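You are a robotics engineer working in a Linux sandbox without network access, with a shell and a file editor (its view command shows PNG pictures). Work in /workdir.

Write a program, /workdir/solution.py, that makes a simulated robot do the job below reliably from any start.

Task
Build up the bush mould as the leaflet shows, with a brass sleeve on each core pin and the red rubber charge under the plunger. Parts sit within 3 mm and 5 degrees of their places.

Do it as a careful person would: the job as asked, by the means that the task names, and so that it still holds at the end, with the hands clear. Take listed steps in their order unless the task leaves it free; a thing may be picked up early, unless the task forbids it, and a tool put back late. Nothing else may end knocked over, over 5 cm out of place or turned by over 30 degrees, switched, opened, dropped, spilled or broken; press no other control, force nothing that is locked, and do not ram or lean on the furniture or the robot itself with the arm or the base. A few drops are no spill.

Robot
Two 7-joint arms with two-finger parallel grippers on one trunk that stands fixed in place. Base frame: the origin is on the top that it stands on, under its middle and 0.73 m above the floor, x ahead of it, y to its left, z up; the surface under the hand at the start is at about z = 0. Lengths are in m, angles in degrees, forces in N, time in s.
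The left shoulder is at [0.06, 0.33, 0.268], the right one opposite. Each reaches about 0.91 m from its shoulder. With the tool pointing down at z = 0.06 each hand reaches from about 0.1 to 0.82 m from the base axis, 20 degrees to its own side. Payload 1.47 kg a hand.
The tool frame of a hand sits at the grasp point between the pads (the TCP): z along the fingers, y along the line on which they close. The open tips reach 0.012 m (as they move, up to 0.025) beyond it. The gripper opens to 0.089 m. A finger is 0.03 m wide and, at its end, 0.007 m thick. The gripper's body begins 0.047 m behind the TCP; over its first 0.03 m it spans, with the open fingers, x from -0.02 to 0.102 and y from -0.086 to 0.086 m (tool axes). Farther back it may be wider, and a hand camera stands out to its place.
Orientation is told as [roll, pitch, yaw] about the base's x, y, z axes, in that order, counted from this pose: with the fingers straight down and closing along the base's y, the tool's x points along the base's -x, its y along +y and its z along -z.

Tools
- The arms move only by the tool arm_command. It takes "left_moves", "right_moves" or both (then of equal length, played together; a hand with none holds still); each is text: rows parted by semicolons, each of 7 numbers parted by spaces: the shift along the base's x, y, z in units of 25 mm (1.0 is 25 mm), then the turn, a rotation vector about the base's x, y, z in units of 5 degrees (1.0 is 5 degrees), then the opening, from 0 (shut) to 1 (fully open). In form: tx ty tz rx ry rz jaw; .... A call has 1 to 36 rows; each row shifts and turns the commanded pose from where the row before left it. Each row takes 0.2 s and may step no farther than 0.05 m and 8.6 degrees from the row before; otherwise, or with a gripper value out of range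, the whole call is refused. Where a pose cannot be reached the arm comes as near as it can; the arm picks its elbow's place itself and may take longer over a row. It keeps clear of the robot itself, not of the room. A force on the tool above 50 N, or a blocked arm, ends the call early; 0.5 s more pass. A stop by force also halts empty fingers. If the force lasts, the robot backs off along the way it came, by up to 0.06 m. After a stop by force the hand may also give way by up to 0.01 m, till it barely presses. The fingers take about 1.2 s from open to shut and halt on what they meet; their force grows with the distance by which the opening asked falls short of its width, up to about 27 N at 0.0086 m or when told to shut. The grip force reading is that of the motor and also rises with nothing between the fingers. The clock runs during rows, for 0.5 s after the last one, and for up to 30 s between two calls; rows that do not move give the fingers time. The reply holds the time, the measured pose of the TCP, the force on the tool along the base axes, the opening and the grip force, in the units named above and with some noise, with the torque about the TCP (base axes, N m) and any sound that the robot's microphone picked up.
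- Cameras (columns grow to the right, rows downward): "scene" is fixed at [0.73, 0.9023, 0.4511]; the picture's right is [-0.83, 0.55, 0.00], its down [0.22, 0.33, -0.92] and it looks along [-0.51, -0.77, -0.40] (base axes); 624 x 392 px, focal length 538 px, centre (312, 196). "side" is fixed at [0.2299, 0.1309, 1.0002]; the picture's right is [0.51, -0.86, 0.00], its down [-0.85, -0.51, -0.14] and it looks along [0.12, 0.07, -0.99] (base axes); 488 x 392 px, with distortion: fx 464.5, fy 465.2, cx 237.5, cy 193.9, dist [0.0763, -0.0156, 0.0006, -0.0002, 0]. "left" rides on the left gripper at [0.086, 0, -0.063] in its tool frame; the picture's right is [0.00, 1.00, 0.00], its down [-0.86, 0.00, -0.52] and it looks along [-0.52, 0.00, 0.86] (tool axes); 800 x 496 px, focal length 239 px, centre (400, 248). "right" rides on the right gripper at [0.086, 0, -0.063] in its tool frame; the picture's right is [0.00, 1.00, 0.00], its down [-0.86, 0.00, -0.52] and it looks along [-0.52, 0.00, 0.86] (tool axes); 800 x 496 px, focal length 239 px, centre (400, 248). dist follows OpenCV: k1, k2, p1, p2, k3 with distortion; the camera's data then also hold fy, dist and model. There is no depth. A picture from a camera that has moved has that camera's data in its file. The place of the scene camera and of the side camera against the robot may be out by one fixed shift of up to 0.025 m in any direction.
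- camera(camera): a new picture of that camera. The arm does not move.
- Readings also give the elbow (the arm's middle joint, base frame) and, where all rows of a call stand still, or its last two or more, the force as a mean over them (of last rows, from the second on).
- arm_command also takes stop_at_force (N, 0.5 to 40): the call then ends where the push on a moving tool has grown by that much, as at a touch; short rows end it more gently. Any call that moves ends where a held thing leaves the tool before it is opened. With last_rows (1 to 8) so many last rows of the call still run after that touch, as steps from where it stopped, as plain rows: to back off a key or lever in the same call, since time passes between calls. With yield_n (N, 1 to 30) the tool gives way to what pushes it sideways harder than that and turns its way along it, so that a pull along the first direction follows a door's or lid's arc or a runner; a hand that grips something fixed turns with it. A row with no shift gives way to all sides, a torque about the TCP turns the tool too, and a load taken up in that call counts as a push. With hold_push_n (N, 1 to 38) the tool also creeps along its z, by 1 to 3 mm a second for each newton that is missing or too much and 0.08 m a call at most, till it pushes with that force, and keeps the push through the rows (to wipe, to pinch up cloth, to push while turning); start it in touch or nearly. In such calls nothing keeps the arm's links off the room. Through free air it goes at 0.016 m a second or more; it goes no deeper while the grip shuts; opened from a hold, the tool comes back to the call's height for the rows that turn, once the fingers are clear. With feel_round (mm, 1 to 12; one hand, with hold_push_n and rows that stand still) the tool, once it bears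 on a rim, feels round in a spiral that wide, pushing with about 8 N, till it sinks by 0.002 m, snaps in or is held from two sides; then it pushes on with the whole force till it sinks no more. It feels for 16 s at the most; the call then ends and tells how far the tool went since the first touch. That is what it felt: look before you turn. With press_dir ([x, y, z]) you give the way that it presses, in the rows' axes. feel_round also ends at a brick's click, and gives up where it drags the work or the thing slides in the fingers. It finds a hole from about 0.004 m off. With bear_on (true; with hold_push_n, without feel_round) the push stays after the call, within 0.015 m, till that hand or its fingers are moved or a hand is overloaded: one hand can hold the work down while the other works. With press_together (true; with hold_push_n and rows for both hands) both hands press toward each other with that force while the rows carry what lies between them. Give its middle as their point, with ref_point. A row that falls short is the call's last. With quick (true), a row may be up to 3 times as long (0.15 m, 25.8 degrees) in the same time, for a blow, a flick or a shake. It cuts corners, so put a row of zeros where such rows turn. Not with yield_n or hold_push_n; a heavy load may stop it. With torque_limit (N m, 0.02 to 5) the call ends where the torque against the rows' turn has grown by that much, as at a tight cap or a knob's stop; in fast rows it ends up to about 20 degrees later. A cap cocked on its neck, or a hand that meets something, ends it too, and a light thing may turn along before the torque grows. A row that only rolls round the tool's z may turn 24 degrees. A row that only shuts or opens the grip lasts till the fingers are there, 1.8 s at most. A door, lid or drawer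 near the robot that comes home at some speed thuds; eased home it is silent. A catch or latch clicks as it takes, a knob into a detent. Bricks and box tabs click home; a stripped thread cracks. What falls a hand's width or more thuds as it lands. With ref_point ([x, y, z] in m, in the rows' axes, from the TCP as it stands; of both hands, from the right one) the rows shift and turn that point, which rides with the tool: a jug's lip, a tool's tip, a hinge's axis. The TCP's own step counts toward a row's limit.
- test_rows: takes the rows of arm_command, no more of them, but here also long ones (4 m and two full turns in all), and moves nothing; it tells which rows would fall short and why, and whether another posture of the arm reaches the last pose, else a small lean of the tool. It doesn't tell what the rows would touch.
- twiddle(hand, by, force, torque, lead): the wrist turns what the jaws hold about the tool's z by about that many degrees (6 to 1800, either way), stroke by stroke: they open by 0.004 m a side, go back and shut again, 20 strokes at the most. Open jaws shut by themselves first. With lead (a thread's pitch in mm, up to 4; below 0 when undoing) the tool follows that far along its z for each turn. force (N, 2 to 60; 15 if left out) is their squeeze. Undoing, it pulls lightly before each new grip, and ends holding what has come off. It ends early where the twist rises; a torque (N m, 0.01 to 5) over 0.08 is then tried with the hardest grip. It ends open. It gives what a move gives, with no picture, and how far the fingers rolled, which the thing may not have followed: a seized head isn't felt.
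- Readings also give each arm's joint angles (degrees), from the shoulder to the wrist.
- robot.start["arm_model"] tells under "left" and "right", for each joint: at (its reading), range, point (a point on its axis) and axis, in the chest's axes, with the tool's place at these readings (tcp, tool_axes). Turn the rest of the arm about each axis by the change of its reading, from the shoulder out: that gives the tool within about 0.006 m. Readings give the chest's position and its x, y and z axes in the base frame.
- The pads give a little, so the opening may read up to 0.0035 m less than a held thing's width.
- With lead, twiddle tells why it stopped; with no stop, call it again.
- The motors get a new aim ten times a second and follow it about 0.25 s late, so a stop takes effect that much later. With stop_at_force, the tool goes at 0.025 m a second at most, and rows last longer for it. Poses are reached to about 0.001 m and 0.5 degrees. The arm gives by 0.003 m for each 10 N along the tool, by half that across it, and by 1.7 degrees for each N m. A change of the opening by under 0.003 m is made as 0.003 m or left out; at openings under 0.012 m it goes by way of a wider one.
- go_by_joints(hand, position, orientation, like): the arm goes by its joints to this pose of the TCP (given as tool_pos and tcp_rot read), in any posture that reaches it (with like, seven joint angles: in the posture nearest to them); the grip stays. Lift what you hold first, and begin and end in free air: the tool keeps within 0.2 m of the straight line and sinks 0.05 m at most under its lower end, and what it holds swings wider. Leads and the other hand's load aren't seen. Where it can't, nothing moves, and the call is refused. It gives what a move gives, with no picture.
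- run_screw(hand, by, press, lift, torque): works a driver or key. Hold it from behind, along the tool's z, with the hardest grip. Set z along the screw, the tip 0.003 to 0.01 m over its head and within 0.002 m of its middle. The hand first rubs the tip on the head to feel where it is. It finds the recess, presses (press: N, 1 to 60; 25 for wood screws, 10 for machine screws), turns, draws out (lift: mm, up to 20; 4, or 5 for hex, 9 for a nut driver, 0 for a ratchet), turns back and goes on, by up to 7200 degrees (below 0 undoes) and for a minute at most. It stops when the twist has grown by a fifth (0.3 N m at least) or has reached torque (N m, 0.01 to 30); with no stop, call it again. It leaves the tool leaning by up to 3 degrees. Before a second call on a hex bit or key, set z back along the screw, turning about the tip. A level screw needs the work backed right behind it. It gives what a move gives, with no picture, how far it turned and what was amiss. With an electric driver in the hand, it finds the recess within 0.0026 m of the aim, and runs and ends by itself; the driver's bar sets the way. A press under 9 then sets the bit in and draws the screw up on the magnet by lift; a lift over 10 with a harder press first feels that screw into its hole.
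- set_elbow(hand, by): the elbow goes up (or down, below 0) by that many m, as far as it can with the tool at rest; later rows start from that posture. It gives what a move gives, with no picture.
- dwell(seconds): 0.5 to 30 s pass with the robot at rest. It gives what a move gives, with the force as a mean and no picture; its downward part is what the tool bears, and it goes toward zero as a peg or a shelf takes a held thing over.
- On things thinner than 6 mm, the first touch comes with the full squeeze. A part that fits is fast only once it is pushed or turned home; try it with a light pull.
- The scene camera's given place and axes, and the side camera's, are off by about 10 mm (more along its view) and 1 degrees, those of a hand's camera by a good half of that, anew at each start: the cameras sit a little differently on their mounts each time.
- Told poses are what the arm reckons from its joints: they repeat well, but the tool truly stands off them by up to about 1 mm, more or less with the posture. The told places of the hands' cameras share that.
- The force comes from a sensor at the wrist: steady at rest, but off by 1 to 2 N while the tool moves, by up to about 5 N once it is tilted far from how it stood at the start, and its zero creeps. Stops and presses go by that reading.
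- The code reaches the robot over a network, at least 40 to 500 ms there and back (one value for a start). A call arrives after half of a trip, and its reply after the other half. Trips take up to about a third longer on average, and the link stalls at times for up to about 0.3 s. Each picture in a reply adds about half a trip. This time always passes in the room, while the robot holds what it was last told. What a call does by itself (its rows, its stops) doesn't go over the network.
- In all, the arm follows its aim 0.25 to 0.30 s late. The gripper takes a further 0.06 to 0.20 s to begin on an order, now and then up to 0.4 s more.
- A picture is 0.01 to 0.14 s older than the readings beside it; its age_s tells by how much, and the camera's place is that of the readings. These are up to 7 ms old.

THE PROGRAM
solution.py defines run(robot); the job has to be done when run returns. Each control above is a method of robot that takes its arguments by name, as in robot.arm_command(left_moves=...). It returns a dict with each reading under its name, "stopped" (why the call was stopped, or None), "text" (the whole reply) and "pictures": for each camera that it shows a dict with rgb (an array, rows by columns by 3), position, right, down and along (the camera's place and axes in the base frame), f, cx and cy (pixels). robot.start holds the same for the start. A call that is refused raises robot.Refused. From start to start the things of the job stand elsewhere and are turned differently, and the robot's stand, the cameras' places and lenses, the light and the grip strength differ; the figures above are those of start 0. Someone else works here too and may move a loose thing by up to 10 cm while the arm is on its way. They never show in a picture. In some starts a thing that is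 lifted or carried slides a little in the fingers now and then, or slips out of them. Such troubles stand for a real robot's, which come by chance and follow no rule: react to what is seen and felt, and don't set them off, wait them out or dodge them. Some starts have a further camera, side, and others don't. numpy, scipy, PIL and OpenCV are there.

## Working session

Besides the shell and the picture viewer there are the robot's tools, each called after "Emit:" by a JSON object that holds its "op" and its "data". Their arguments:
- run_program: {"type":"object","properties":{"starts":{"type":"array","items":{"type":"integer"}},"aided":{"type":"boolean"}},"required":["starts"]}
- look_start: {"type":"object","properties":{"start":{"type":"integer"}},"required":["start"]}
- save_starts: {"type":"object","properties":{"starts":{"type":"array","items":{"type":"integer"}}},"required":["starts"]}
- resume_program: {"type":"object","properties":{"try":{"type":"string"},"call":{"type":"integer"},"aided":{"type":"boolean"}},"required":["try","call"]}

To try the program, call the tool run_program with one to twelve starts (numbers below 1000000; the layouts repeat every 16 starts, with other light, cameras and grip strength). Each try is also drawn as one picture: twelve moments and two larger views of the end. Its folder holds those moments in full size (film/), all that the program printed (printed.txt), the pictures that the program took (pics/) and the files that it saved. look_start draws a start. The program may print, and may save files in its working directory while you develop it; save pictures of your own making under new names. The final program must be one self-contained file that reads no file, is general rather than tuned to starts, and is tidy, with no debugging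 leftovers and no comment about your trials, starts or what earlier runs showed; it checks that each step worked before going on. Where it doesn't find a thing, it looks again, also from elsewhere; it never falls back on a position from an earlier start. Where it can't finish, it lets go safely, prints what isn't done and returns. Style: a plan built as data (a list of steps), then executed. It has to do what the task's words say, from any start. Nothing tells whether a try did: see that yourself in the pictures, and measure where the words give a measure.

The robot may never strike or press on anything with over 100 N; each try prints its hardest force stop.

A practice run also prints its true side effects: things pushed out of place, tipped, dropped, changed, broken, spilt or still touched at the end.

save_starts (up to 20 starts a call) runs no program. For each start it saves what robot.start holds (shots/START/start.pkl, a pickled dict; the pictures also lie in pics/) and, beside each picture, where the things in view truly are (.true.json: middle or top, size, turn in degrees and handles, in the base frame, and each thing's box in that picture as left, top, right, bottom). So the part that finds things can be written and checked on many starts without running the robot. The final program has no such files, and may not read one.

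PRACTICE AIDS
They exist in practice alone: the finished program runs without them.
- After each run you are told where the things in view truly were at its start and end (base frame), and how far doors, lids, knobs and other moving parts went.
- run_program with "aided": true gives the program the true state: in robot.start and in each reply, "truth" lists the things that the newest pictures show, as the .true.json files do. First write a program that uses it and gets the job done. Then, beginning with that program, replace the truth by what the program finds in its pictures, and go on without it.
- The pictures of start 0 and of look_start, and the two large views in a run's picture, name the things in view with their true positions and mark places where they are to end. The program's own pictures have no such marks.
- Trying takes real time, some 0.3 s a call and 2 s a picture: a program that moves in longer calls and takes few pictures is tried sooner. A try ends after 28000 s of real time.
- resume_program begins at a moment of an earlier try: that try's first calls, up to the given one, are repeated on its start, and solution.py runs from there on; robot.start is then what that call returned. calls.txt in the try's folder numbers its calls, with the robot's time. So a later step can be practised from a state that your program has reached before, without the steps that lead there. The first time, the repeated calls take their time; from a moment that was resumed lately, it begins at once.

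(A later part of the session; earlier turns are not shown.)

Emit:
{"op": "run_program", "data": {"starts": [91,2000,2001,2002,2003,2004,2005,2006,2007]}}

```text
start 91: the program ran to its end; ended at 594 s after 320 calls; force stops 0; side effects: none; picture: runs/038_start91/film.png
truly, at the start (base frame, m): mould base middle [0.38, 0.252, 0.014], turned 29.0 degrees; core pin middle [0.311, 0.128, 0.026], turned 131.0 degrees; core pin middle [0.279, 0.101, 0.026], turned 131.0 degrees; core pin middle [0.248, 0.073, 0.026], turned 131.0 degrees; guide pin middle [0.331, 0.084, 0.036], turned 131.0 degrees; guide pin middle [0.288, 0.047, 0.036], turned 131.0 degrees; brass sleeve middle [0.489, 0.185, 0.013], turned -124.0 degrees; brass sleeve middle [0.095, 0.155, 0.013], turned -171.0 degrees; brass sleeve middle [0.422, 0.072, 0.013], turned -64.0 degrees; cavity plate middle [0.54, 0.393, 0.013], turned -127.0 degrees; transfer pot middle [0.615, 0.273, 0.012], turned -126.0 degrees; rubber charge middle [0.355, 0.377, 0.006], turned -163.0 degrees; mould plunger middle [0.433, 0.538, 0.014], turned -108.0 degrees; mould leaflet middle [0.657, 0.055, 0.133], turned -133.0 degrees; pin block middle [0.295, 0.083, 0.009], turned -139.0 degrees; rubber puck middle [0.583, 0.548, 0.006], turned 135.0 degrees
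truly, at the end (base frame, m): mould base middle [0.38, 0.252, 0.014], turned 29.0 degrees; core pin middle [0.35, 0.236, 0.032], turned 152.0 degrees; core pin middle [0.38, 0.252, 0.032], turned 179.0 degrees; core pin middle [0.41, 0.269, 0.032], turned -168.0 degrees; guide pin middle [0.32, 0.219, 0.042], turned 132.0 degrees; guide pin middle [0.44, 0.286, 0.042], turned 179.0 degrees; brass sleeve middle [0.351, 0.235, 0.041], turned -84.0 degrees; brass sleeve middle [0.41, 0.269, 0.041], turned -67.0 degrees; brass sleeve middle [0.38, 0.252, 0.041], turned -4.0 degrees; cavity plate middle [0.38, 0.252, 0.041], turned -150.0 degrees; transfer pot middle [0.381, 0.252, 0.066], turned -151.0 degrees; rubber charge middle [0.381, 0.253, 0.065], turned -151.0 degrees; mould plunger middle [0.381, 0.252, 0.084], turned -151.0 degrees
The mould is built.

start 2000: the program ran to its end; ended at 684 s after 357 calls; force stops 0; side effects: none; picture: runs/038_start2000/film.png
truly, at the start (base frame, m): mould base middle [0.283, 0.317, 0.014], turned 66.0 degrees; core pin middle [0.287, 0.056, 0.026], turned 120.0 degrees; core pin middle [0.251, 0.035, 0.026], turned 120.0 degrees; core pin middle [0.214, 0.014, 0.026], turned 120.0 degrees; guide pin middle [0.298, 0.009, 0.036], turned 120.0 degrees; guide pin middle [0.249, -0.019, 0.036], turned 120.0 degrees; brass sleeve middle [0.433, 0.223, 0.013], turned 47.0 degrees; brass sleeve middle [0.104, 0.004, 0.013], turned -117.0 degrees; brass sleeve middle [0.299, 0.124, 0.013], turned -163.0 degrees; cavity plate middle [0.463, 0.334, 0.013], turned -135.0 degrees; transfer pot middle [0.587, 0.29, 0.012], turned -134.0 degrees; rubber charge middle [0.485, 0.152, 0.006], turned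 -135.0 degrees; mould plunger middle [0.399, 0.461, 0.014], turned -176.0 degrees; mould leaflet middle [0.564, -0.027, 0.133], turned -138.0 degrees; rubber puck middle [0.548, 0.513, 0.006], turned 135.0 degrees; pin block middle [0.262, 0.015, 0.009], turned -150.0 degrees
truly, at the end (base frame, m): mould base middle [0.283, 0.317, 0.014], turned 66.0 degrees; core pin middle [0.27, 0.286, 0.032], turned 161.0 degrees; core pin middle [0.284, 0.317, 0.032], turned -145.0 degrees; core pin middle [0.297, 0.348, 0.032], turned -145.0 degrees; guide pin middle [0.256, 0.254, 0.042], turned 156.0 degrees; guide pin middle [0.311, 0.381, 0.042], turned 169.0 degrees; brass sleeve middle [0.27, 0.286, 0.041], turned 102.0 degrees; brass sleeve middle [0.297, 0.348, 0.041], turned -45.0 degrees; brass sleeve middle [0.284, 0.317, 0.041], turned -36.0 degrees; cavity plate middle [0.283, 0.317, 0.041], turned -113.0 degrees; transfer pot middle [0.284, 0.318, 0.066], turned -114.0 degrees; rubber charge middle [0.284, 0.318, 0.065], turned -114.0 degrees; mould plunger middle [0.284, 0.318, 0.084], turned -114.0 degrees
sleeve 2: the part has slipped out of the fingers
The mould is built.

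start 2001: the program ran to its end; ended at 874 s after 369 calls; force stops 0; side effects: none; picture: runs/038_start2001/film.png
truly, at the start (base frame, m): mould base middle [0.349, 0.196, 0.014], turned -141.0 degrees; core pin middle [0.199, 0.117, 0.026], turned 102.0 degrees; core pin middle [0.158, 0.108, 0.026], turned 102.0 degrees; core pin middle [0.117, 0.099, 0.026], turned 102.0 degrees; guide pin middle [0.195, 0.069, 0.036], turned 102.0 degrees; guide pin middle [0.14, 0.057, 0.036], turned 102.0 degrees; brass sleeve middle [0.287, 0.45, 0.013], turned -164.0 degrees; brass sleeve middle [0.48, 0.167, 0.013], turned -115.0 degrees; brass sleeve middle [0.203, 0.218, 0.013], turned 176.0 degrees; cavity plate middle [0.485, 0.332, 0.013], turned -117.0 degrees; transfer pot middle [0.587, 0.292, 0.012], turned -138.0 degrees; rubber charge middle [0.201, 0.342, 0.006], turned -99.0 degrees; mould plunger middle [0.444, 0.476, 0.014], turned 104.0 degrees; mould leaflet middle [0.547, 0.002, 0.133], turned -144.0 degrees; rubber puck middle [0.548, 0.513, 0.006], turned 135.0 degrees; rubber puck middle [0.59, 0.47, 0.006], turned 135.0 degrees
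truly, at the end (base frame, m): mould base middle [0.35, 0.194, 0.014], turned -143.0 degrees; core pin middle [0.323, 0.174, 0.032], turned 127.0 degrees; core pin middle [0.35, 0.194, 0.032], turned 170.0 degrees; core pin middle [0.377, 0.215, 0.032], turned -173.0 degrees; guide pin middle [0.296, 0.153, 0.042], turned 138.0 degrees; guide pin middle [0.405, 0.236, 0.042], turned 161.0 degrees; brass sleeve middle [0.378, 0.215, 0.041], turned -166.0 degrees; brass sleeve middle [0.324, 0.174, 0.041], turned -64.0 degrees; brass sleeve middle [0.351, 0.194, 0.041], turned -159.0 degrees; cavity plate middle [0.351, 0.195, 0.041], turned -142.0 degrees; transfer pot middle [0.35, 0.194, 0.066], turned -143.0 degrees; rubber charge middle [0.351, 0.193, 0.065], turned -142.0 degrees; mould plunger middle [0.35, 0.194, 0.084], turned 37.0 degrees
sleeve 2: the part has slipped out of the fingers
The mould is built.

start 2002: the program ran to its end; ended at 1047 s after 439 calls; force stops 0; side effects: none; picture: runs/038_start2002/film.png
truly, at the start (base frame, m): mould base middle [0.264, 0.358, 0.014], turned -41.0 degrees; core pin middle [0.377, 0.167, 0.026], turned 123.0 degrees; core pin middle [0.342, 0.144, 0.026], turned 123.0 degrees; core pin middle [0.306, 0.121, 0.026], turned 123.0 degrees; guide pin middle [0.39, 0.121, 0.036], turned 123.0 degrees; guide pin middle [0.344, 0.091, 0.036], turned 123.0 degrees; brass sleeve middle [0.429, 0.068, 0.013], turned -139.0 degrees; brass sleeve middle [0.313, 0.242, 0.013], turned 69.0 degrees; brass sleeve middle [0.264, 0.034, 0.013], turned -171.0 degrees; cavity plate middle [0.525, 0.447, 0.013], turned -100.0 degrees; transfer pot middle [0.58, 0.275, 0.012], turned 74.0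 degrees; rubber charge middle [0.71, 0.38, 0.006], turned 4.0 degrees; mould plunger middle [0.387, 0.528, 0.014], turned -16.0 degrees; pin block middle [0.354, 0.125, 0.009], turned -147.0 degrees; mould leaflet middle [0.631, 0.035, 0.133], turned -137.0 degrees; rubber puck middle [0.619, 0.583, 0.006], turned 135.0 degrees
truly, at the end (base frame, m): mould base middle [0.264, 0.358, 0.014], turned -41.0 degrees; core pin middle [0.29, 0.336, 0.032], turned 172.0 degrees; core pin middle [0.264, 0.358, 0.032], turned 154.0 degrees; core pin middle [0.239, 0.381, 0.032], turned 153.0 degrees; guide pin middle [0.316, 0.313, 0.042], turned 124.0 degrees; guide pin middle [0.212, 0.404, 0.042], turned -169.0 degrees; brass sleeve middle [0.239, 0.381, 0.041], turned -151.0 degrees; brass sleeve middle [0.29, 0.336, 0.041], turned 58.0 degrees; brass sleeve middle [0.265, 0.358, 0.041], turned -123.0 degrees; cavity plate middle [0.264, 0.358, 0.041], turned -41.0 degrees; transfer pot middle [0.265, 0.358, 0.066], turned -41.0 degrees; rubber charge middle [0.265, 0.358, 0.065], turned -42.0 degrees; mould plunger middle [0.265, 0.358, 0.084], turned -41.0 degrees
guide pin 2: the part has slipped out of the fingers
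cavity plate: the part has slipped out of the fingers
cavity plate: the part has slipped out of the fingers
plunger: the plunger isn't where it was
The mould is built.

start 2003: the program ran to its end; ended at 731 s after 343 calls; force stops 0; side effects: none; picture: runs/038_start2003/film.png
truly, at the start (base frame, m): mould base middle [0.482, 0.206, 0.014], turned -140.0 degrees; core pin middle [0.417, 0.063, 0.026], turned 86.0 degrees; core pin middle [0.375, 0.066, 0.026], turned 86.0 degrees; core pin middle [0.333, 0.069, 0.026], turned 86.0 degrees; guide pin middle [0.4, 0.018, 0.036], turned 86.0 degrees; guide pin middle [0.344, 0.022, 0.036], turned 86.0 degrees; brass sleeve middle [0.355, 0.134, 0.013], turned -12.0 degrees; brass sleeve middle [0.226, 0.074, 0.013], turned -95.0 degrees; brass sleeve middle [0.292, 0.154, 0.013], turned -74.0 degrees; cavity plate middle [0.67, 0.201, 0.013], turned -93.0 degrees; transfer pot middle [0.618, -0.097, 0.012], turned -5.0 degrees; rubber charge middle [0.475, -0.062, 0.006], turned 140.0 degrees; mould plunger middle [0.546, 0.041, 0.014], turned -1.0 degrees; pin block middle [0.374, 0.043, 0.009], turned 176.0 degrees; mould leaflet middle [0.59, -0.279, 0.133], turned -179.0 degrees
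truly, at the end (base frame, m): mould base middle [0.482, 0.206, 0.014], turned -140.0 degrees; core pin middle [0.456, 0.184, 0.032], turned 144.0 degrees; core pin middle [0.482, 0.206, 0.032], turned 131.0 degrees; core pin middle [0.509, 0.228, 0.032], turned 144.0 degrees; guide pin middle [0.429, 0.162, 0.042], turned 99.0 degrees; guide pin middle [0.535, 0.25, 0.042], turned 144.0 degrees; brass sleeve middle [0.457, 0.184, 0.041], turned 61.0 degrees; brass sleeve middle [0.509, 0.228, 0.041], turned 20.0 degrees; brass sleeve middle [0.483, 0.206, 0.041], turned -3.0 degrees; cavity plate middle [0.482, 0.206, 0.041], turned 39.0 degrees; transfer pot middle [0.482, 0.206, 0.066], turned 40.0 degrees; rubber charge middle [0.483, 0.206, 0.065], turned -141.0 degrees; mould plunger middle [0.482, 0.206, 0.084], turned 40.0 degrees; mould leaflet middle [0.59, -0.279, 0.133], turned -179.0 degrees
rubber charge: the part has slipped out of the fingers
The mould is built.

start 2004: the program ran to its end; ended at 625 s after 323 calls; force stops 0; side effects: none; picture: runs/038_start2004/film.png
truly, at the start (base frame, m): mould base middle [0.255, 0.27, 0.014], turned 2.0 degrees; core pin middle [0.392, 0.206, 0.026], turned 125.0 degrees; core pin middle [0.358, 0.182, 0.026], turned 125.0 degrees; core pin middle [0.324, 0.158, 0.026], turned 125.0 degrees; guide pin middle [0.407, 0.16, 0.036], turned 125.0 degrees; guide pin middle [0.361, 0.128, 0.036], turned 125.0 degrees; brass sleeve middle [0.382, 0.458, 0.013], turned -141.0 degrees; brass sleeve middle [0.529, 0.311, 0.013], turned -57.0 degrees; brass sleeve middle [0.334, 0.408, 0.013], turned 176.0 degrees; cavity plate middle [0.47, 0.367, 0.013], turned -144.0 degrees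; transfer pot middle [0.608, 0.3, 0.012], turned 47.0 degrees; rubber charge middle [0.529, 0.175, 0.006], turned -171.0 degrees; mould plunger middle [0.487, 0.578, 0.014], turned 170.0 degrees; mould leaflet middle [0.658, 0.063, 0.133], turned -140.0 degrees; pin block middle [0.371, 0.163, 0.009], turned -145.0 degrees; rubber puck middle [0.619, 0.583, 0.006], turned 135.0 degrees
truly, at the end (base frame, m): mould base middle [0.254, 0.269, 0.014], turned 3.0 degrees; core pin middle [0.289, 0.271, 0.032], turned 135.0 degrees; core pin middle [0.255, 0.269, 0.032], turned 149.0 degrees; core pin middle [0.221, 0.268, 0.032], turned 140.0 degrees; guide pin middle [0.324, 0.273, 0.042], turned 137.0 degrees; guide pin middle [0.186, 0.266, 0.042], turned 141.0 degrees; brass sleeve middle [0.255, 0.269, 0.041], turned -155.0 degrees; brass sleeve middle [0.289, 0.271, 0.041], turned -39.0 degrees; brass sleeve middle [0.221, 0.268, 0.041], turned 161.0 degrees; cavity plate middle [0.255, 0.269, 0.041], turned -177.0 degrees; transfer pot middle [0.255, 0.269, 0.066], turned 3.0 degrees; rubber charge middle [0.255, 0.269, 0.065], turned -177.0 degrees; mould plunger middle [0.255, 0.269, 0.084], turned -177.0 degrees
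The mould is built.

start 2005: the program ran to its end; ended at 814 s after 361 calls; force stops 0; side effects: none; picture: runs/038_start2005/film.png
truly, at the start (base frame, m): mould base middle [0.59, 0.115, 0.014], turned 9.0 degrees; core pin middle [0.286, 0.027, 0.026], turned 115.0 degrees; core pin middle [0.248, 0.009, 0.026], turned 115.0 degrees; core pin middle [0.209, -0.009, 0.026], turned 115.0 degrees; guide pin middle [0.292, -0.021, 0.036], turned 115.0 degrees; guide pin middle [0.241, -0.044, 0.036], turned 115.0 degrees; brass sleeve middle [0.214, 0.187, 0.013], turned 106.0 degrees; brass sleeve middle [0.334, -0.139, 0.013], turned -67.0 degrees; brass sleeve middle [0.528, 0.209, 0.013], turned 169.0 degrees; cavity plate middle [0.444, -0.027, 0.013], turned 18.0 degrees; transfer pot middle [0.733, -0.064, 0.012], turned -85.0 degrees; rubber charge middle [0.401, 0.095, 0.006], turned -58.0 degrees; mould plunger middle [0.611, -0.012, 0.014], turned 44.0 degrees; mould leaflet middle [0.574, -0.274, 0.133], turned 177.0 degrees; pin block middle [0.257, -0.012, 0.009], turned -155.0 degrees; rubber puck middle [0.8, 0.005, 0.006], turned 90.0 degrees
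truly, at the end (base frame, m): mould base middle [0.591, 0.115, 0.014], turned 9.0 degrees; core pin middle [0.557, 0.109, 0.032], turned 146.0 degrees; core pin middle [0.591, 0.115, 0.032], turned 157.0 degrees; core pin middle [0.624, 0.121, 0.032], turned 159.0 degrees; guide pin middle [0.523, 0.104, 0.042], turned 157.0 degrees; guide pin middle [0.659, 0.127, 0.042], turned 157.0 degrees; brass sleeve middle [0.625, 0.121, 0.041], turned 168.0 degrees; brass sleeve middle [0.591, 0.115, 0.041], turned -43.0 degrees; brass sleeve middle [0.558, 0.11, 0.041], turned -166.0 degrees; cavity plate middle [0.591, 0.116, 0.041], turned 10.0 degrees; transfer pot middle [0.592, 0.116, 0.066], turned -170.0 degrees; rubber charge middle [0.592, 0.116, 0.065], turned -169.0 degrees; mould plunger middle [0.593, 0.116, 0.084], turned 10.0 degrees; mould leaflet middle [0.574, -0.274, 0.133], turned 177.0 degrees
rubber charge: the rubber charge isn't where it was
The mould is built.

start 2006: the program ran to its end; ended at 723 s after 381 calls; force stops 0; side effects: none; picture: runs/038_start2006/film.png
truly, at the start (base frame, m): mould base middle [0.579, 0.043, 0.014], turned 89.0 degrees; core pin middle [0.405, 0.08, 0.026], turned 103.0 degrees; core pin middle [0.364, 0.071, 0.026], turned 103.0 degrees; core pin middle [0.323, 0.062, 0.026], turned 103.0 degrees; guide pin middle [0.402, 0.032, 0.036], turned 103.0 degrees; guide pin middle [0.347, 0.02, 0.036], turned 103.0 degrees; brass sleeve middle [0.589, -0.089, 0.013], turned 141.0 degrees; brass sleeve middle [0.479, -0.053, 0.013], turned -138.0 degrees; brass sleeve middle [0.334, 0.138, 0.013], turned -31.0 degrees; cavity plate middle [0.736, 0.078, 0.013], turned 175.0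 degrees; transfer pot middle [0.748, -0.027, 0.012], turned 168.0 degrees; rubber charge middle [0.712, 0.273, 0.006], turned -107.0 degrees; mould plunger middle [0.57, 0.251, 0.014], turned 26.0 degrees; pin block middle [0.369, 0.048, 0.009], turned -167.0 degrees; mould leaflet middle [0.673, -0.22, 0.133], turned -178.0 degrees
truly, at the end (base frame, m): mould base middle [0.579, 0.043, 0.014], turned 89.0 degrees; core pin middle [0.579, 0.008, 0.032], turned 133.0 degrees; core pin middle [0.579, 0.042, 0.032], turned 75.0 degrees; core pin middle [0.579, 0.077, 0.032], turned 85.0 degrees; guide pin middle [0.578, -0.027, 0.042], turned 90.0 degrees; guide pin middle [0.58, 0.111, 0.042], turned 132.0 degrees; brass sleeve middle [0.579, 0.008, 0.041], turned 9.0 degrees; brass sleeve middle [0.579, 0.042, 0.041], turned 176.0 degrees; brass sleeve middle [0.58, 0.076, 0.041], turned -159.0 degrees; cavity plate middle [0.579, 0.042, 0.041], turned 89.0 degrees; transfer pot middle [0.58, 0.042, 0.066], turned 89.0 degrees; rubber charge middle [0.579, 0.041, 0.065], turned 90.0 degrees; mould plunger middle [0.58, 0.041, 0.084], turned -91.0 degrees
sleeve 3: the part has slipped out of the fingers
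rubber charge: the rubber charge isn't where it was
The mould is built.

start 2007: the program ran to its end; ended at 736 s after 351 calls; force stops 0; side effects: none; picture: runs/038_start2007/film.png
truly, at the start (base frame, m): mould base middle [0.509, -0.027, 0.014], turned 99.0 degrees; core pin middle [0.407, -0.043, 0.026], turned 93.0 degrees; core pin middle [0.365, -0.046, 0.026], turned 93.0 degrees; core pin middle [0.323, -0.048, 0.026], turned 93.0 degrees; guide pin middle [0.396, -0.09, 0.036], turned 93.0 degrees; guide pin middle [0.34, -0.093, 0.036], turned 93.0 degrees; brass sleeve middle [0.633, -0.1, 0.013], turned 68.0 degrees; brass sleeve middle [0.328, 0.083, 0.013], turned -50.0 degrees; brass sleeve middle [0.429, 0.116, 0.013], turned 17.0 degrees; cavity plate middle [0.73, 0.029, 0.013], turned -174.0 degrees; transfer pot middle [0.771, -0.065, 0.012], turned 179.0 degrees; rubber charge middle [0.582, 0.237, 0.006], turned -157.0 degrees; mould plunger middle [0.665, 0.13, 0.014], turned 30.0 degrees; pin block middle [0.366, -0.069, 0.009], turned -177.0 degrees; mould leaflet middle [0.64, -0.27, 0.133], turned 178.0 degrees
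truly, at the end (base frame, m): mould base middle [0.509, -0.027, 0.014], turned 99.0 degrees; core pin middle [0.514, -0.061, 0.032], turned 128.0 degrees; core pin middle [0.509, -0.027, 0.032], turned 83.0 degrees; core pin middle [0.503, 0.006, 0.032], turned 96.0 degrees; guide pin middle [0.519, -0.095, 0.042], turned 99.0 degrees; guide pin middle [0.498, 0.041, 0.042], turned 143.0 degrees; brass sleeve middle [0.514, -0.061, 0.041], turned 17.0 degrees; brass sleeve middle [0.504, 0.006, 0.041], turned -72.0 degrees; brass sleeve middle [0.509, -0.028, 0.041], turned -30.0 degrees; cavity plate middle [0.509, -0.027, 0.041], turned 99.0 degrees; transfer pot middle [0.509, -0.027, 0.066], turned -81.0 degrees; rubber charge middle [0.508, -0.027, 0.065], turned 99.0 degrees; mould plunger middle [0.509, -0.027, 0.084], turned -81.0 degrees
sleeve 3: the brass sleeve isn't where it was
The mould is built.
```

```bash
cd /workdir && cmp solution.py tmp/final_v3.py && cmp solution.py runs/038_start2007/solution.py && echo "same file" && ls runs | tail -n 12
```

```text
same file
035_start95
036_start91
037_start91
038_start2000
038_start2001
038_start2002
038_start2003
038_start2004
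038_start2005
038_start2006
038_start2007
038_start91
```

Emit:
{"op": "run_program", "data": {"starts": [2008,2009,2010,2011,2012,2013,2014,2015]}}

```text
start 2008: the program ran to its end; ended at 904 s after 385 calls; force stops 0; side effects: none; picture: runs/039_start2008/film.png
truly, at the start (base frame, m): mould base middle [0.384, 0.418, 0.014], turned 68.0 degrees; core pin middle [0.266, 0.237, 0.026], turned 120.0 degrees; core pin middle [0.229, 0.216, 0.026], turned 120.0 degrees; core pin middle [0.193, 0.194, 0.026], turned 120.0 degrees; guide pin middle [0.277, 0.19, 0.036], turned 120.0 degrees; guide pin middle [0.228, 0.162, 0.036], turned 120.0 degrees; brass sleeve middle [0.334, 0.113, 0.013], turned -42.0 degrees; brass sleeve middle [0.447, 0.266, 0.013], turned 105.0 degrees; brass sleeve middle [0.444, 0.315, 0.013], turned -42.0 degrees; cavity plate middle [0.537, 0.398, 0.013], turned -132.0 degrees; transfer pot middle [0.671, 0.358, 0.012], turned 79.0 degrees; rubber charge middle [0.536, 0.17, 0.006], turned 39.0 degrees; mould plunger middle [0.377, 0.598, 0.014], turned 61.0 degrees; mould leaflet middle [0.674, 0.065, 0.133], turned -134.0 degrees; pin block middle [0.241, 0.196, 0.009], turned -150.0 degrees; rubber puck middle [0.619, 0.583, 0.006], turned 135.0 degrees
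truly, at the end (base frame, m): mould base middle [0.384, 0.418, 0.014], turned 68.0 degrees; core pin middle [0.371, 0.387, 0.032], turned 173.0 degrees; core pin middle [0.384, 0.418, 0.032], turned -158.0 degrees; core pin middle [0.397, 0.449, 0.032], turned -120.0 degrees; guide pin middle [0.358, 0.354, 0.042], turned 143.0 degrees; guide pin middle [0.41, 0.482, 0.042], turned -158.0 degrees; brass sleeve middle [0.398, 0.45, 0.041], turned 76.0 degrees; brass sleeve middle [0.385, 0.418, 0.041], turned -177.0 degrees; brass sleeve middle [0.371, 0.387, 0.041], turned 9.0 degrees; cavity plate middle [0.384, 0.418, 0.041], turned -112.0 degrees; transfer pot middle [0.384, 0.418, 0.066], turned 68.0 degrees; rubber charge middle [0.384, 0.418, 0.065], turned 68.0 degrees; mould plunger middle [0.385, 0.417, 0.084], turned 68.0 degrees
core pin 3: the part has slipped out of the fingers
core pin 3: the core pin isn't where it was
The mould is built.

start 2009: the program ran to its end; ended at 692 s after 329 calls; force stops 0; side effects: none; picture: runs/039_start2009/film.png
truly, at the start (base frame, m): mould base middle [0.494, 0.26, 0.014], turned -141.0 degrees; core pin middle [0.361, 0.172, 0.026], turned 105.0 degrees; core pin middle [0.32, 0.161, 0.026], turned 105.0 degrees; core pin middle [0.28, 0.15, 0.026], turned 105.0 degrees; guide pin middle [0.359, 0.124, 0.036], turned 105.0 degrees; guide pin middle [0.305, 0.109, 0.036], turned 105.0 degrees; brass sleeve middle [0.436, 0.33, 0.013], turned -2.0 degrees; brass sleeve middle [0.33, 0.292, 0.013], turned 159.0 degrees; brass sleeve middle [0.176, 0.037, 0.013], turned -18.0 degrees; cavity plate middle [0.539, 0.514, 0.013], turned 129.0 degrees; transfer pot middle [0.587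, 0.211, 0.012], turned 43.0 degrees; rubber charge middle [0.195, 0.305, 0.006], turned 55.0 degrees; mould plunger middle [0.392, 0.451, 0.014], turned 122.0 degrees; mould leaflet middle [0.595, -0.017, 0.133], turned -135.0 degrees; pin block middle [0.326, 0.139, 0.009], turned -165.0 degrees; rubber puck middle [0.619, 0.583, 0.006], turned 135.0 degrees
truly, at the end (base frame, m): mould base middle [0.494, 0.259, 0.014], turned -141.0 degrees; core pin middle [0.468, 0.238, 0.032], turned 161.0 degrees; core pin middle [0.495, 0.26, 0.032], turned 143.0 degrees; core pin middle [0.521, 0.281, 0.032], turned 164.0 degrees; guide pin middle [0.441, 0.216, 0.042], turned 98.0 degrees; guide pin middle [0.548, 0.303, 0.042], turned 159.0 degrees; brass sleeve middle [0.468, 0.239, 0.041], turned 36.0 degrees; brass sleeve middle [0.495, 0.26, 0.041], turned -166.0 degrees; brass sleeve middle [0.521, 0.281, 0.041], turned 109.0 degrees; cavity plate middle [0.495, 0.26, 0.041], turned -141.0 degrees; transfer pot middle [0.495, 0.259, 0.066], turned 39.0 degrees; rubber charge middle [0.494, 0.26, 0.065], turned 39.0 degrees; mould plunger middle [0.494, 0.259, 0.084], turned -141.0 degrees
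The mould is built.

start 2010: the program ran to its end; ended at 879 s after 382 calls; force stops 0; side effects: none; picture: runs/039_start2010/film.png
truly, at the start (base frame, m): mould base middle [0.329, 0.233, 0.014], turned -134.0 degrees; core pin middle [0.256, 0.057, 0.026], turned 112.0 degrees; core pin middle [0.216, 0.041, 0.026], turned 112.0 degrees; core pin middle [0.177, 0.026, 0.026], turned 112.0 degrees; guide pin middle [0.259, 0.009, 0.036], turned 112.0 degrees; guide pin middle [0.207, -0.012, 0.036], turned 112.0 degrees; brass sleeve middle [0.255, 0.272, 0.013], turned -47.0 degrees; brass sleeve middle [0.419, 0.325, 0.013], turned 16.0 degrees; brass sleeve middle [0.388, 0.127, 0.013], turned 32.0 degrees; cavity plate middle [0.252, 0.447, 0.013], turned 66.0 degrees; transfer pot middle [0.59, 0.28, 0.012], turned 67.0 degrees; rubber charge middle [0.446, 0.19, 0.006], turned 117.0 degrees; mould plunger middle [0.486, 0.41, 0.014], turned 30.0 degrees; mould leaflet middle [0.583, 0.001, 0.133], turned -139.0 degrees; pin block middle [0.225, 0.02, 0.009], turned -158.0 degrees; rubber puck middle [0.548, 0.513, 0.006], turned 135.0 degrees
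truly, at the end (base frame, m): mould base middle [0.329, 0.233, 0.014], turned -134.0 degrees; core pin middle [0.305, 0.208, 0.032], turned 139.0 degrees; core pin middle [0.329, 0.233, 0.032], turned -167.0 degrees; core pin middle [0.353, 0.257, 0.032], turned -166.0 degrees; guide pin middle [0.28, 0.184, 0.042], turned 124.0 degrees; guide pin middle [0.377, 0.282, 0.042], turned 149.0 degrees; brass sleeve middle [0.305, 0.209, 0.041], turned 15.0 degrees; brass sleeve middle [0.353, 0.257, 0.041], turned 67.0 degrees; brass sleeve middle [0.329, 0.233, 0.041], turned 114.0 degrees; cavity plate middle [0.328, 0.233, 0.041], turned 45.0 degrees; transfer pot middle [0.328, 0.234, 0.066], turned -135.0 degrees; rubber charge middle [0.329, 0.233, 0.065], turned -134.0 degrees; mould plunger middle [0.328, 0.234, 0.084], turned 45.0 degrees
The mould is built.

start 2011: the program ran to its end; ended at 743 s after 376 calls; force stops 0; side effects: none; picture: runs/039_start2011/film.png
truly, at the start (base frame, m): mould base middle [0.38, 0.252, 0.014], turned 29.0 degrees; core pin middle [0.311, 0.128, 0.026], turned 131.0 degrees; core pin middle [0.279, 0.101, 0.026], turned 131.0 degrees; core pin middle [0.248, 0.073, 0.026], turned 131.0 degrees; guide pin middle [0.331, 0.084, 0.036], turned 131.0 degrees; guide pin middle [0.288, 0.047, 0.036], turned 131.0 degrees; brass sleeve middle [0.489, 0.185, 0.013], turned -124.0 degrees; brass sleeve middle [0.095, 0.155, 0.013], turned -171.0 degrees; brass sleeve middle [0.422, 0.072, 0.013], turned -64.0 degrees; cavity plate middle [0.54, 0.393, 0.013], turned -127.0 degrees; transfer pot middle [0.615, 0.273, 0.012], turned -126.0 degrees; rubber charge middle [0.355, 0.377, 0.006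], turned -163.0 degrees; mould plunger middle [0.433, 0.538, 0.014], turned -108.0 degrees; mould leaflet middle [0.657, 0.055, 0.133], turned -133.0 degrees; pin block middle [0.295, 0.083, 0.009], turned -139.0 degrees; rubber puck middle [0.583, 0.548, 0.006], turned 135.0 degrees
truly, at the end (base frame, m): mould base middle [0.38, 0.252, 0.014], turned 29.0 degrees; core pin middle [0.35, 0.236, 0.032], turned 152.0 degrees; core pin middle [0.38, 0.252, 0.032], turned 122.0 degrees; core pin middle [0.41, 0.269, 0.032], turned 176.0 degrees; guide pin middle [0.32, 0.218, 0.042], turned 118.0 degrees; guide pin middle [0.44, 0.285, 0.042], turned 178.0 degrees; brass sleeve middle [0.351, 0.236, 0.041], turned -84.0 degrees; brass sleeve middle [0.41, 0.269, 0.041], turned -68.0 degrees; brass sleeve middle [0.38, 0.253, 0.041], turned -4.0 degrees; cavity plate middle [0.38, 0.252, 0.041], turned -151.0 degrees; transfer pot middle [0.38, 0.251, 0.066], turned -151.0 degrees; mould plunger middle [0.38, 0.251, 0.084], turned -151.0 degrees
core pin 2: the part has slipped out of the fingers
guide pin 1: the part has slipped out of the fingers
The mould is built.

start 2012: the program ran to its end; ended at 708 s after 358 calls; force stops 0; side effects: none; picture: runs/039_start2012/film.png
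truly, at the start (base frame, m): mould base middle [0.469, 0.18, 0.014], turned 143.0 degrees; core pin middle [0.3, 0.041, 0.026], turned 156.0 degrees; core pin middle [0.283, 0.003, 0.026], turned 156.0 degrees; core pin middle [0.265, -0.036, 0.026], turned 156.0 degrees; guide pin middle [0.336, 0.009, 0.036], turned 156.0 degrees; guide pin middle [0.313, -0.042, 0.036], turned 156.0 degrees; brass sleeve middle [0.135, 0.187, 0.013], turned -1.0 degrees; brass sleeve middle [0.366, 0.244, 0.013], turned 149.0 degrees; brass sleeve middle [0.341, 0.216, 0.013], turned 130.0 degrees; cavity plate middle [0.509, 0.379, 0.013], turned -109.0 degrees; transfer pot middle [0.613, 0.296, 0.012], turned -151.0 degrees; rubber charge middle [0.187, 0.306, 0.006], turned -33.0 degrees; mould plunger middle [0.257, 0.166, 0.014], turned -33.0 degrees; pin block middle [0.304, -0.007, 0.009], turned -114.0 degrees; mould leaflet middle [0.609, 0.001, 0.133], turned -136.0 degrees; rubber puck middle [0.548, 0.513, 0.006], turned 135.0 degrees
truly, at the end (base frame, m): mould base middle [0.468, 0.181, 0.014], turned 143.0 degrees; core pin middle [0.496, 0.16, 0.032], turned 174.0 degrees; core pin middle [0.469, 0.181, 0.032], turned -143.0 degrees; core pin middle [0.441, 0.201, 0.032], turned -166.0 degrees; guide pin middle [0.524, 0.139, 0.042], turned 158.0 degrees; guide pin middle [0.413, 0.222, 0.042], turned -170.0 degrees; brass sleeve middle [0.442, 0.201, 0.041], turned 32.0 degrees; brass sleeve middle [0.469, 0.181, 0.041], turned 122.0 degrees; brass sleeve middle [0.496, 0.16, 0.041], turned 109.0 degrees; cavity plate middle [0.469, 0.181, 0.041], turned 143.0 degrees; transfer pot middle [0.469, 0.181, 0.066], turned 143.0 degrees; rubber charge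 middle [0.469, 0.18, 0.065], turned -36.0 degrees; mould plunger middle [0.468, 0.181, 0.084], turned -37.0 degrees
sleeve 1: the brass sleeve isn't where it was
guide pin 1: the part has slipped out of the fingers
rubber charge: there is no room for the hand
The mould is built.

start 2013: the program ran to its end; ended at 1068 s after 484 calls; force stops 0; side effects: none; picture: runs/039_start2013/film.png
truly, at the start (base frame, m): mould base middle [0.554, -0.016, 0.014], turned -31.0 degrees; core pin middle [0.398, 0.074, 0.026], turned 95.0 degrees; core pin middle [0.356, 0.07, 0.026], turned 95.0 degrees; core pin middle [0.315, 0.066, 0.026], turned 95.0 degrees; guide pin middle [0.389, 0.027, 0.036], turned 95.0 degrees; guide pin middle [0.333, 0.022, 0.036], turned 95.0 degrees; brass sleeve middle [0.356, -0.035, 0.013], turned -144.0 degrees; brass sleeve middle [0.56, 0.157, 0.013], turned 17.0 degrees; brass sleeve middle [0.444, 0.169, 0.013], turned -159.0 degrees; cavity plate middle [0.607, 0.25, 0.013], turned 20.0 degrees; transfer pot middle [0.771, -0.017, 0.012], turned -19.0 degrees; rubber charge middle [0.425, 0.225, 0.006], turned 29.0 degrees; mould plunger middle [0.808, 0.194, 0.014], turned -95.0 degrees; pin block middle [0.359, 0.047, 0.009], turned -175.0 degrees; mould leaflet middle [0.636, -0.237, 0.133], turned -179.0 degrees
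truly, at the end (base frame, m): mould base middle [0.554, -0.016, 0.014], turned -31.0 degrees; core pin middle [0.583, -0.034, 0.032], turned 135.0 degrees; core pin middle [0.554, -0.016, 0.032], turned 103.0 degrees; core pin middle [0.525, 0.001, 0.032], turned 118.0 degrees; guide pin middle [0.613, -0.052, 0.042], turned 112.0 degrees; guide pin middle [0.495, 0.019, 0.042], turned 81.0 degrees; brass sleeve middle [0.555, -0.016, 0.041], turned -178.0 degrees; brass sleeve middle [0.525, 0.001, 0.041], turned -85.0 degrees; brass sleeve middle [0.583, -0.034, 0.041], turned -160.0 degrees; cavity plate middle [0.554, -0.016, 0.041], turned -31.0 degrees; transfer pot middle [0.554, -0.017, 0.066], turned -31.0 degrees; rubber charge middle [0.555, -0.017, 0.065], turned -31.0 degrees; mould plunger middle [0.555, -0.017, 0.084], turned -31.0 degrees
sleeve 1: the part has slipped out of the fingers
sleeve 1: the part has slipped out of the fingers
sleeve 2: the part has slipped out of the fingers
guide pin 2: the part has slipped out of the fingers
The mould is built.

start 2014: the program ran to its end; ended at 748 s after 350 calls; force stops 0; side effects: none; picture: runs/039_start2014/film.png
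truly, at the start (base frame, m): mould base middle [0.375, 0.206, 0.014], turned 28.0 degrees; core pin middle [0.263, 0.096, 0.026], turned 138.0 degrees; core pin middle [0.235, 0.065, 0.026], turned 138.0 degrees; core pin middle [0.207, 0.033, 0.026], turned 138.0 degrees; guide pin middle [0.288, 0.055, 0.036], turned 138.0 degrees; guide pin middle [0.251, 0.013, 0.036], turned 138.0 degrees; brass sleeve middle [0.371, -0.01, 0.013], turned 96.0 degrees; brass sleeve middle [0.255, 0.35, 0.013], turned -66.0 degrees; brass sleeve middle [0.196, 0.175, 0.013], turned 128.0 degrees; cavity plate middle [0.556, 0.31, 0.013], turned 134.0 degrees; transfer pot middle [0.445, 0.101, 0.012], turned -130.0 degrees; rubber charge middle [0.163, 0.255, 0.006], turned 67.0 degrees; mould plunger middle [0.365, 0.46, 0.014], turned -18.0 degrees; mould leaflet middle [0.563, -0.012, 0.133], turned -133.0 degrees; rubber puck middle [0.548, 0.513, 0.006], turned 135.0 degrees; rubber puck middle [0.59, 0.47, 0.006], turned 135.0 degrees
truly, at the end (base frame, m): mould base middle [0.375, 0.206, 0.014], turned 28.0 degrees; core pin middle [0.345, 0.19, 0.032], turned 149.0 degrees; core pin middle [0.375, 0.206, 0.032], turned -168.0 degrees; core pin middle [0.405, 0.222, 0.032], turned -167.0 degrees; guide pin middle [0.314, 0.174, 0.042], turned 148.0 degrees; guide pin middle [0.436, 0.238, 0.042], turned -168.0 degrees; brass sleeve middle [0.406, 0.222, 0.041], turned -130.0 degrees; brass sleeve middle [0.375, 0.206, 0.041], turned -23.0 degrees; brass sleeve middle [0.345, 0.19, 0.041], turned -160.0 degrees; cavity plate middle [0.375, 0.206, 0.041], turned -152.0 degrees; transfer pot middle [0.375, 0.206, 0.066], turned -152.0 degrees; rubber charge middle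 [0.376, 0.206, 0.065], turned -152.0 degrees; mould plunger middle [0.376, 0.206, 0.084], turned 27.0 degrees
sleeve 2: the brass sleeve isn't where it was
rubber charge: the part has slipped out of the fingers
The mould is built.

start 2015: the program ran to its end; ended at 451 s after 218 calls; force stops 0; side effects: none; picture: runs/039_start2015/film.png
truly, at the start (base frame, m): mould base middle [0.541, 0.151, 0.014], turned 21.0 degrees; core pin middle [0.529, 0.013, 0.026], turned 91.0 degrees; core pin middle [0.487, 0.012, 0.026], turned 91.0 degrees; core pin middle [0.445, 0.011, 0.026], turned 91.0 degrees; guide pin middle [0.516, -0.033, 0.036], turned 91.0 degrees; guide pin middle [0.46, -0.035, 0.036], turned 91.0 degrees; brass sleeve middle [0.594, -0.06, 0.013], turned 82.0 degrees; brass sleeve middle [0.312, 0.016, 0.013], turned -114.0 degrees; brass sleeve middle [0.402, -0.113, 0.013], turned 113.0 degrees; cavity plate middle [0.721, -0.008, 0.013], turned 180.0 degrees; transfer pot middle [0.735, -0.102, 0.012], turned -1.0 degrees; rubber charge middle [0.347, 0.194, 0.006], turned 43.0 degrees; mould plunger middle [0.733, 0.075, 0.014], turned 157.0 degrees; pin block middle [0.487, -0.011, 0.009], turned -179.0 degrees; mould leaflet middle [0.645, -0.255, 0.133], turned 178.0 degrees
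truly, at the end (base frame, m): mould base middle [0.541, 0.151, 0.014], turned 21.0 degrees; core pin middle [0.51, 0.138, 0.032], turned 142.0 degrees; core pin middle [0.542, 0.151, 0.032], turned 122.0 degrees; core pin middle [0.573, 0.163, 0.032], turned 126.0 degrees; guide pin middle [0.477, 0.126, 0.042], turned 82.0 degrees; guide pin middle [0.606, 0.176, 0.042], turned 126.0 degrees; brass sleeve middle [0.51, 0.138, 0.041], turned 134.0 degrees; brass sleeve middle [0.542, 0.151, 0.041], turned -47.0 degrees; brass sleeve middle [0.574, 0.163, 0.041], turned 166.0 degrees; cavity plate middle [0.773, -0.038, 0.013], turned 180.0 degrees; transfer pot middle [0.735, -0.102, 0.012], turned -1.0 degrees; rubber charge middle [0.347, 0.194, 0.006], turned 43.0 degrees; mould plunger middle [0.733, 0.075, 0.014], turned 157.0 degrees
cavity plate: the cavity plate isn't where it was
cavity plate: there is no way to grip it
cavity plate: there is no way to grip it
cavity plate: there is no way to grip it
cavity plate: there is no way to grip it
cavity plate: there is no way to grip it
cavity plate: there is no way to grip it
cavity plate: there is no way to grip it
cavity plate: there is no way to grip it
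cavity plate: there is no way to grip it
cavity plate: there is no way to grip it
cavity plate: there is no way to grip it
Not done: cavity plate, transfer pot, rubber charge, plunger
```

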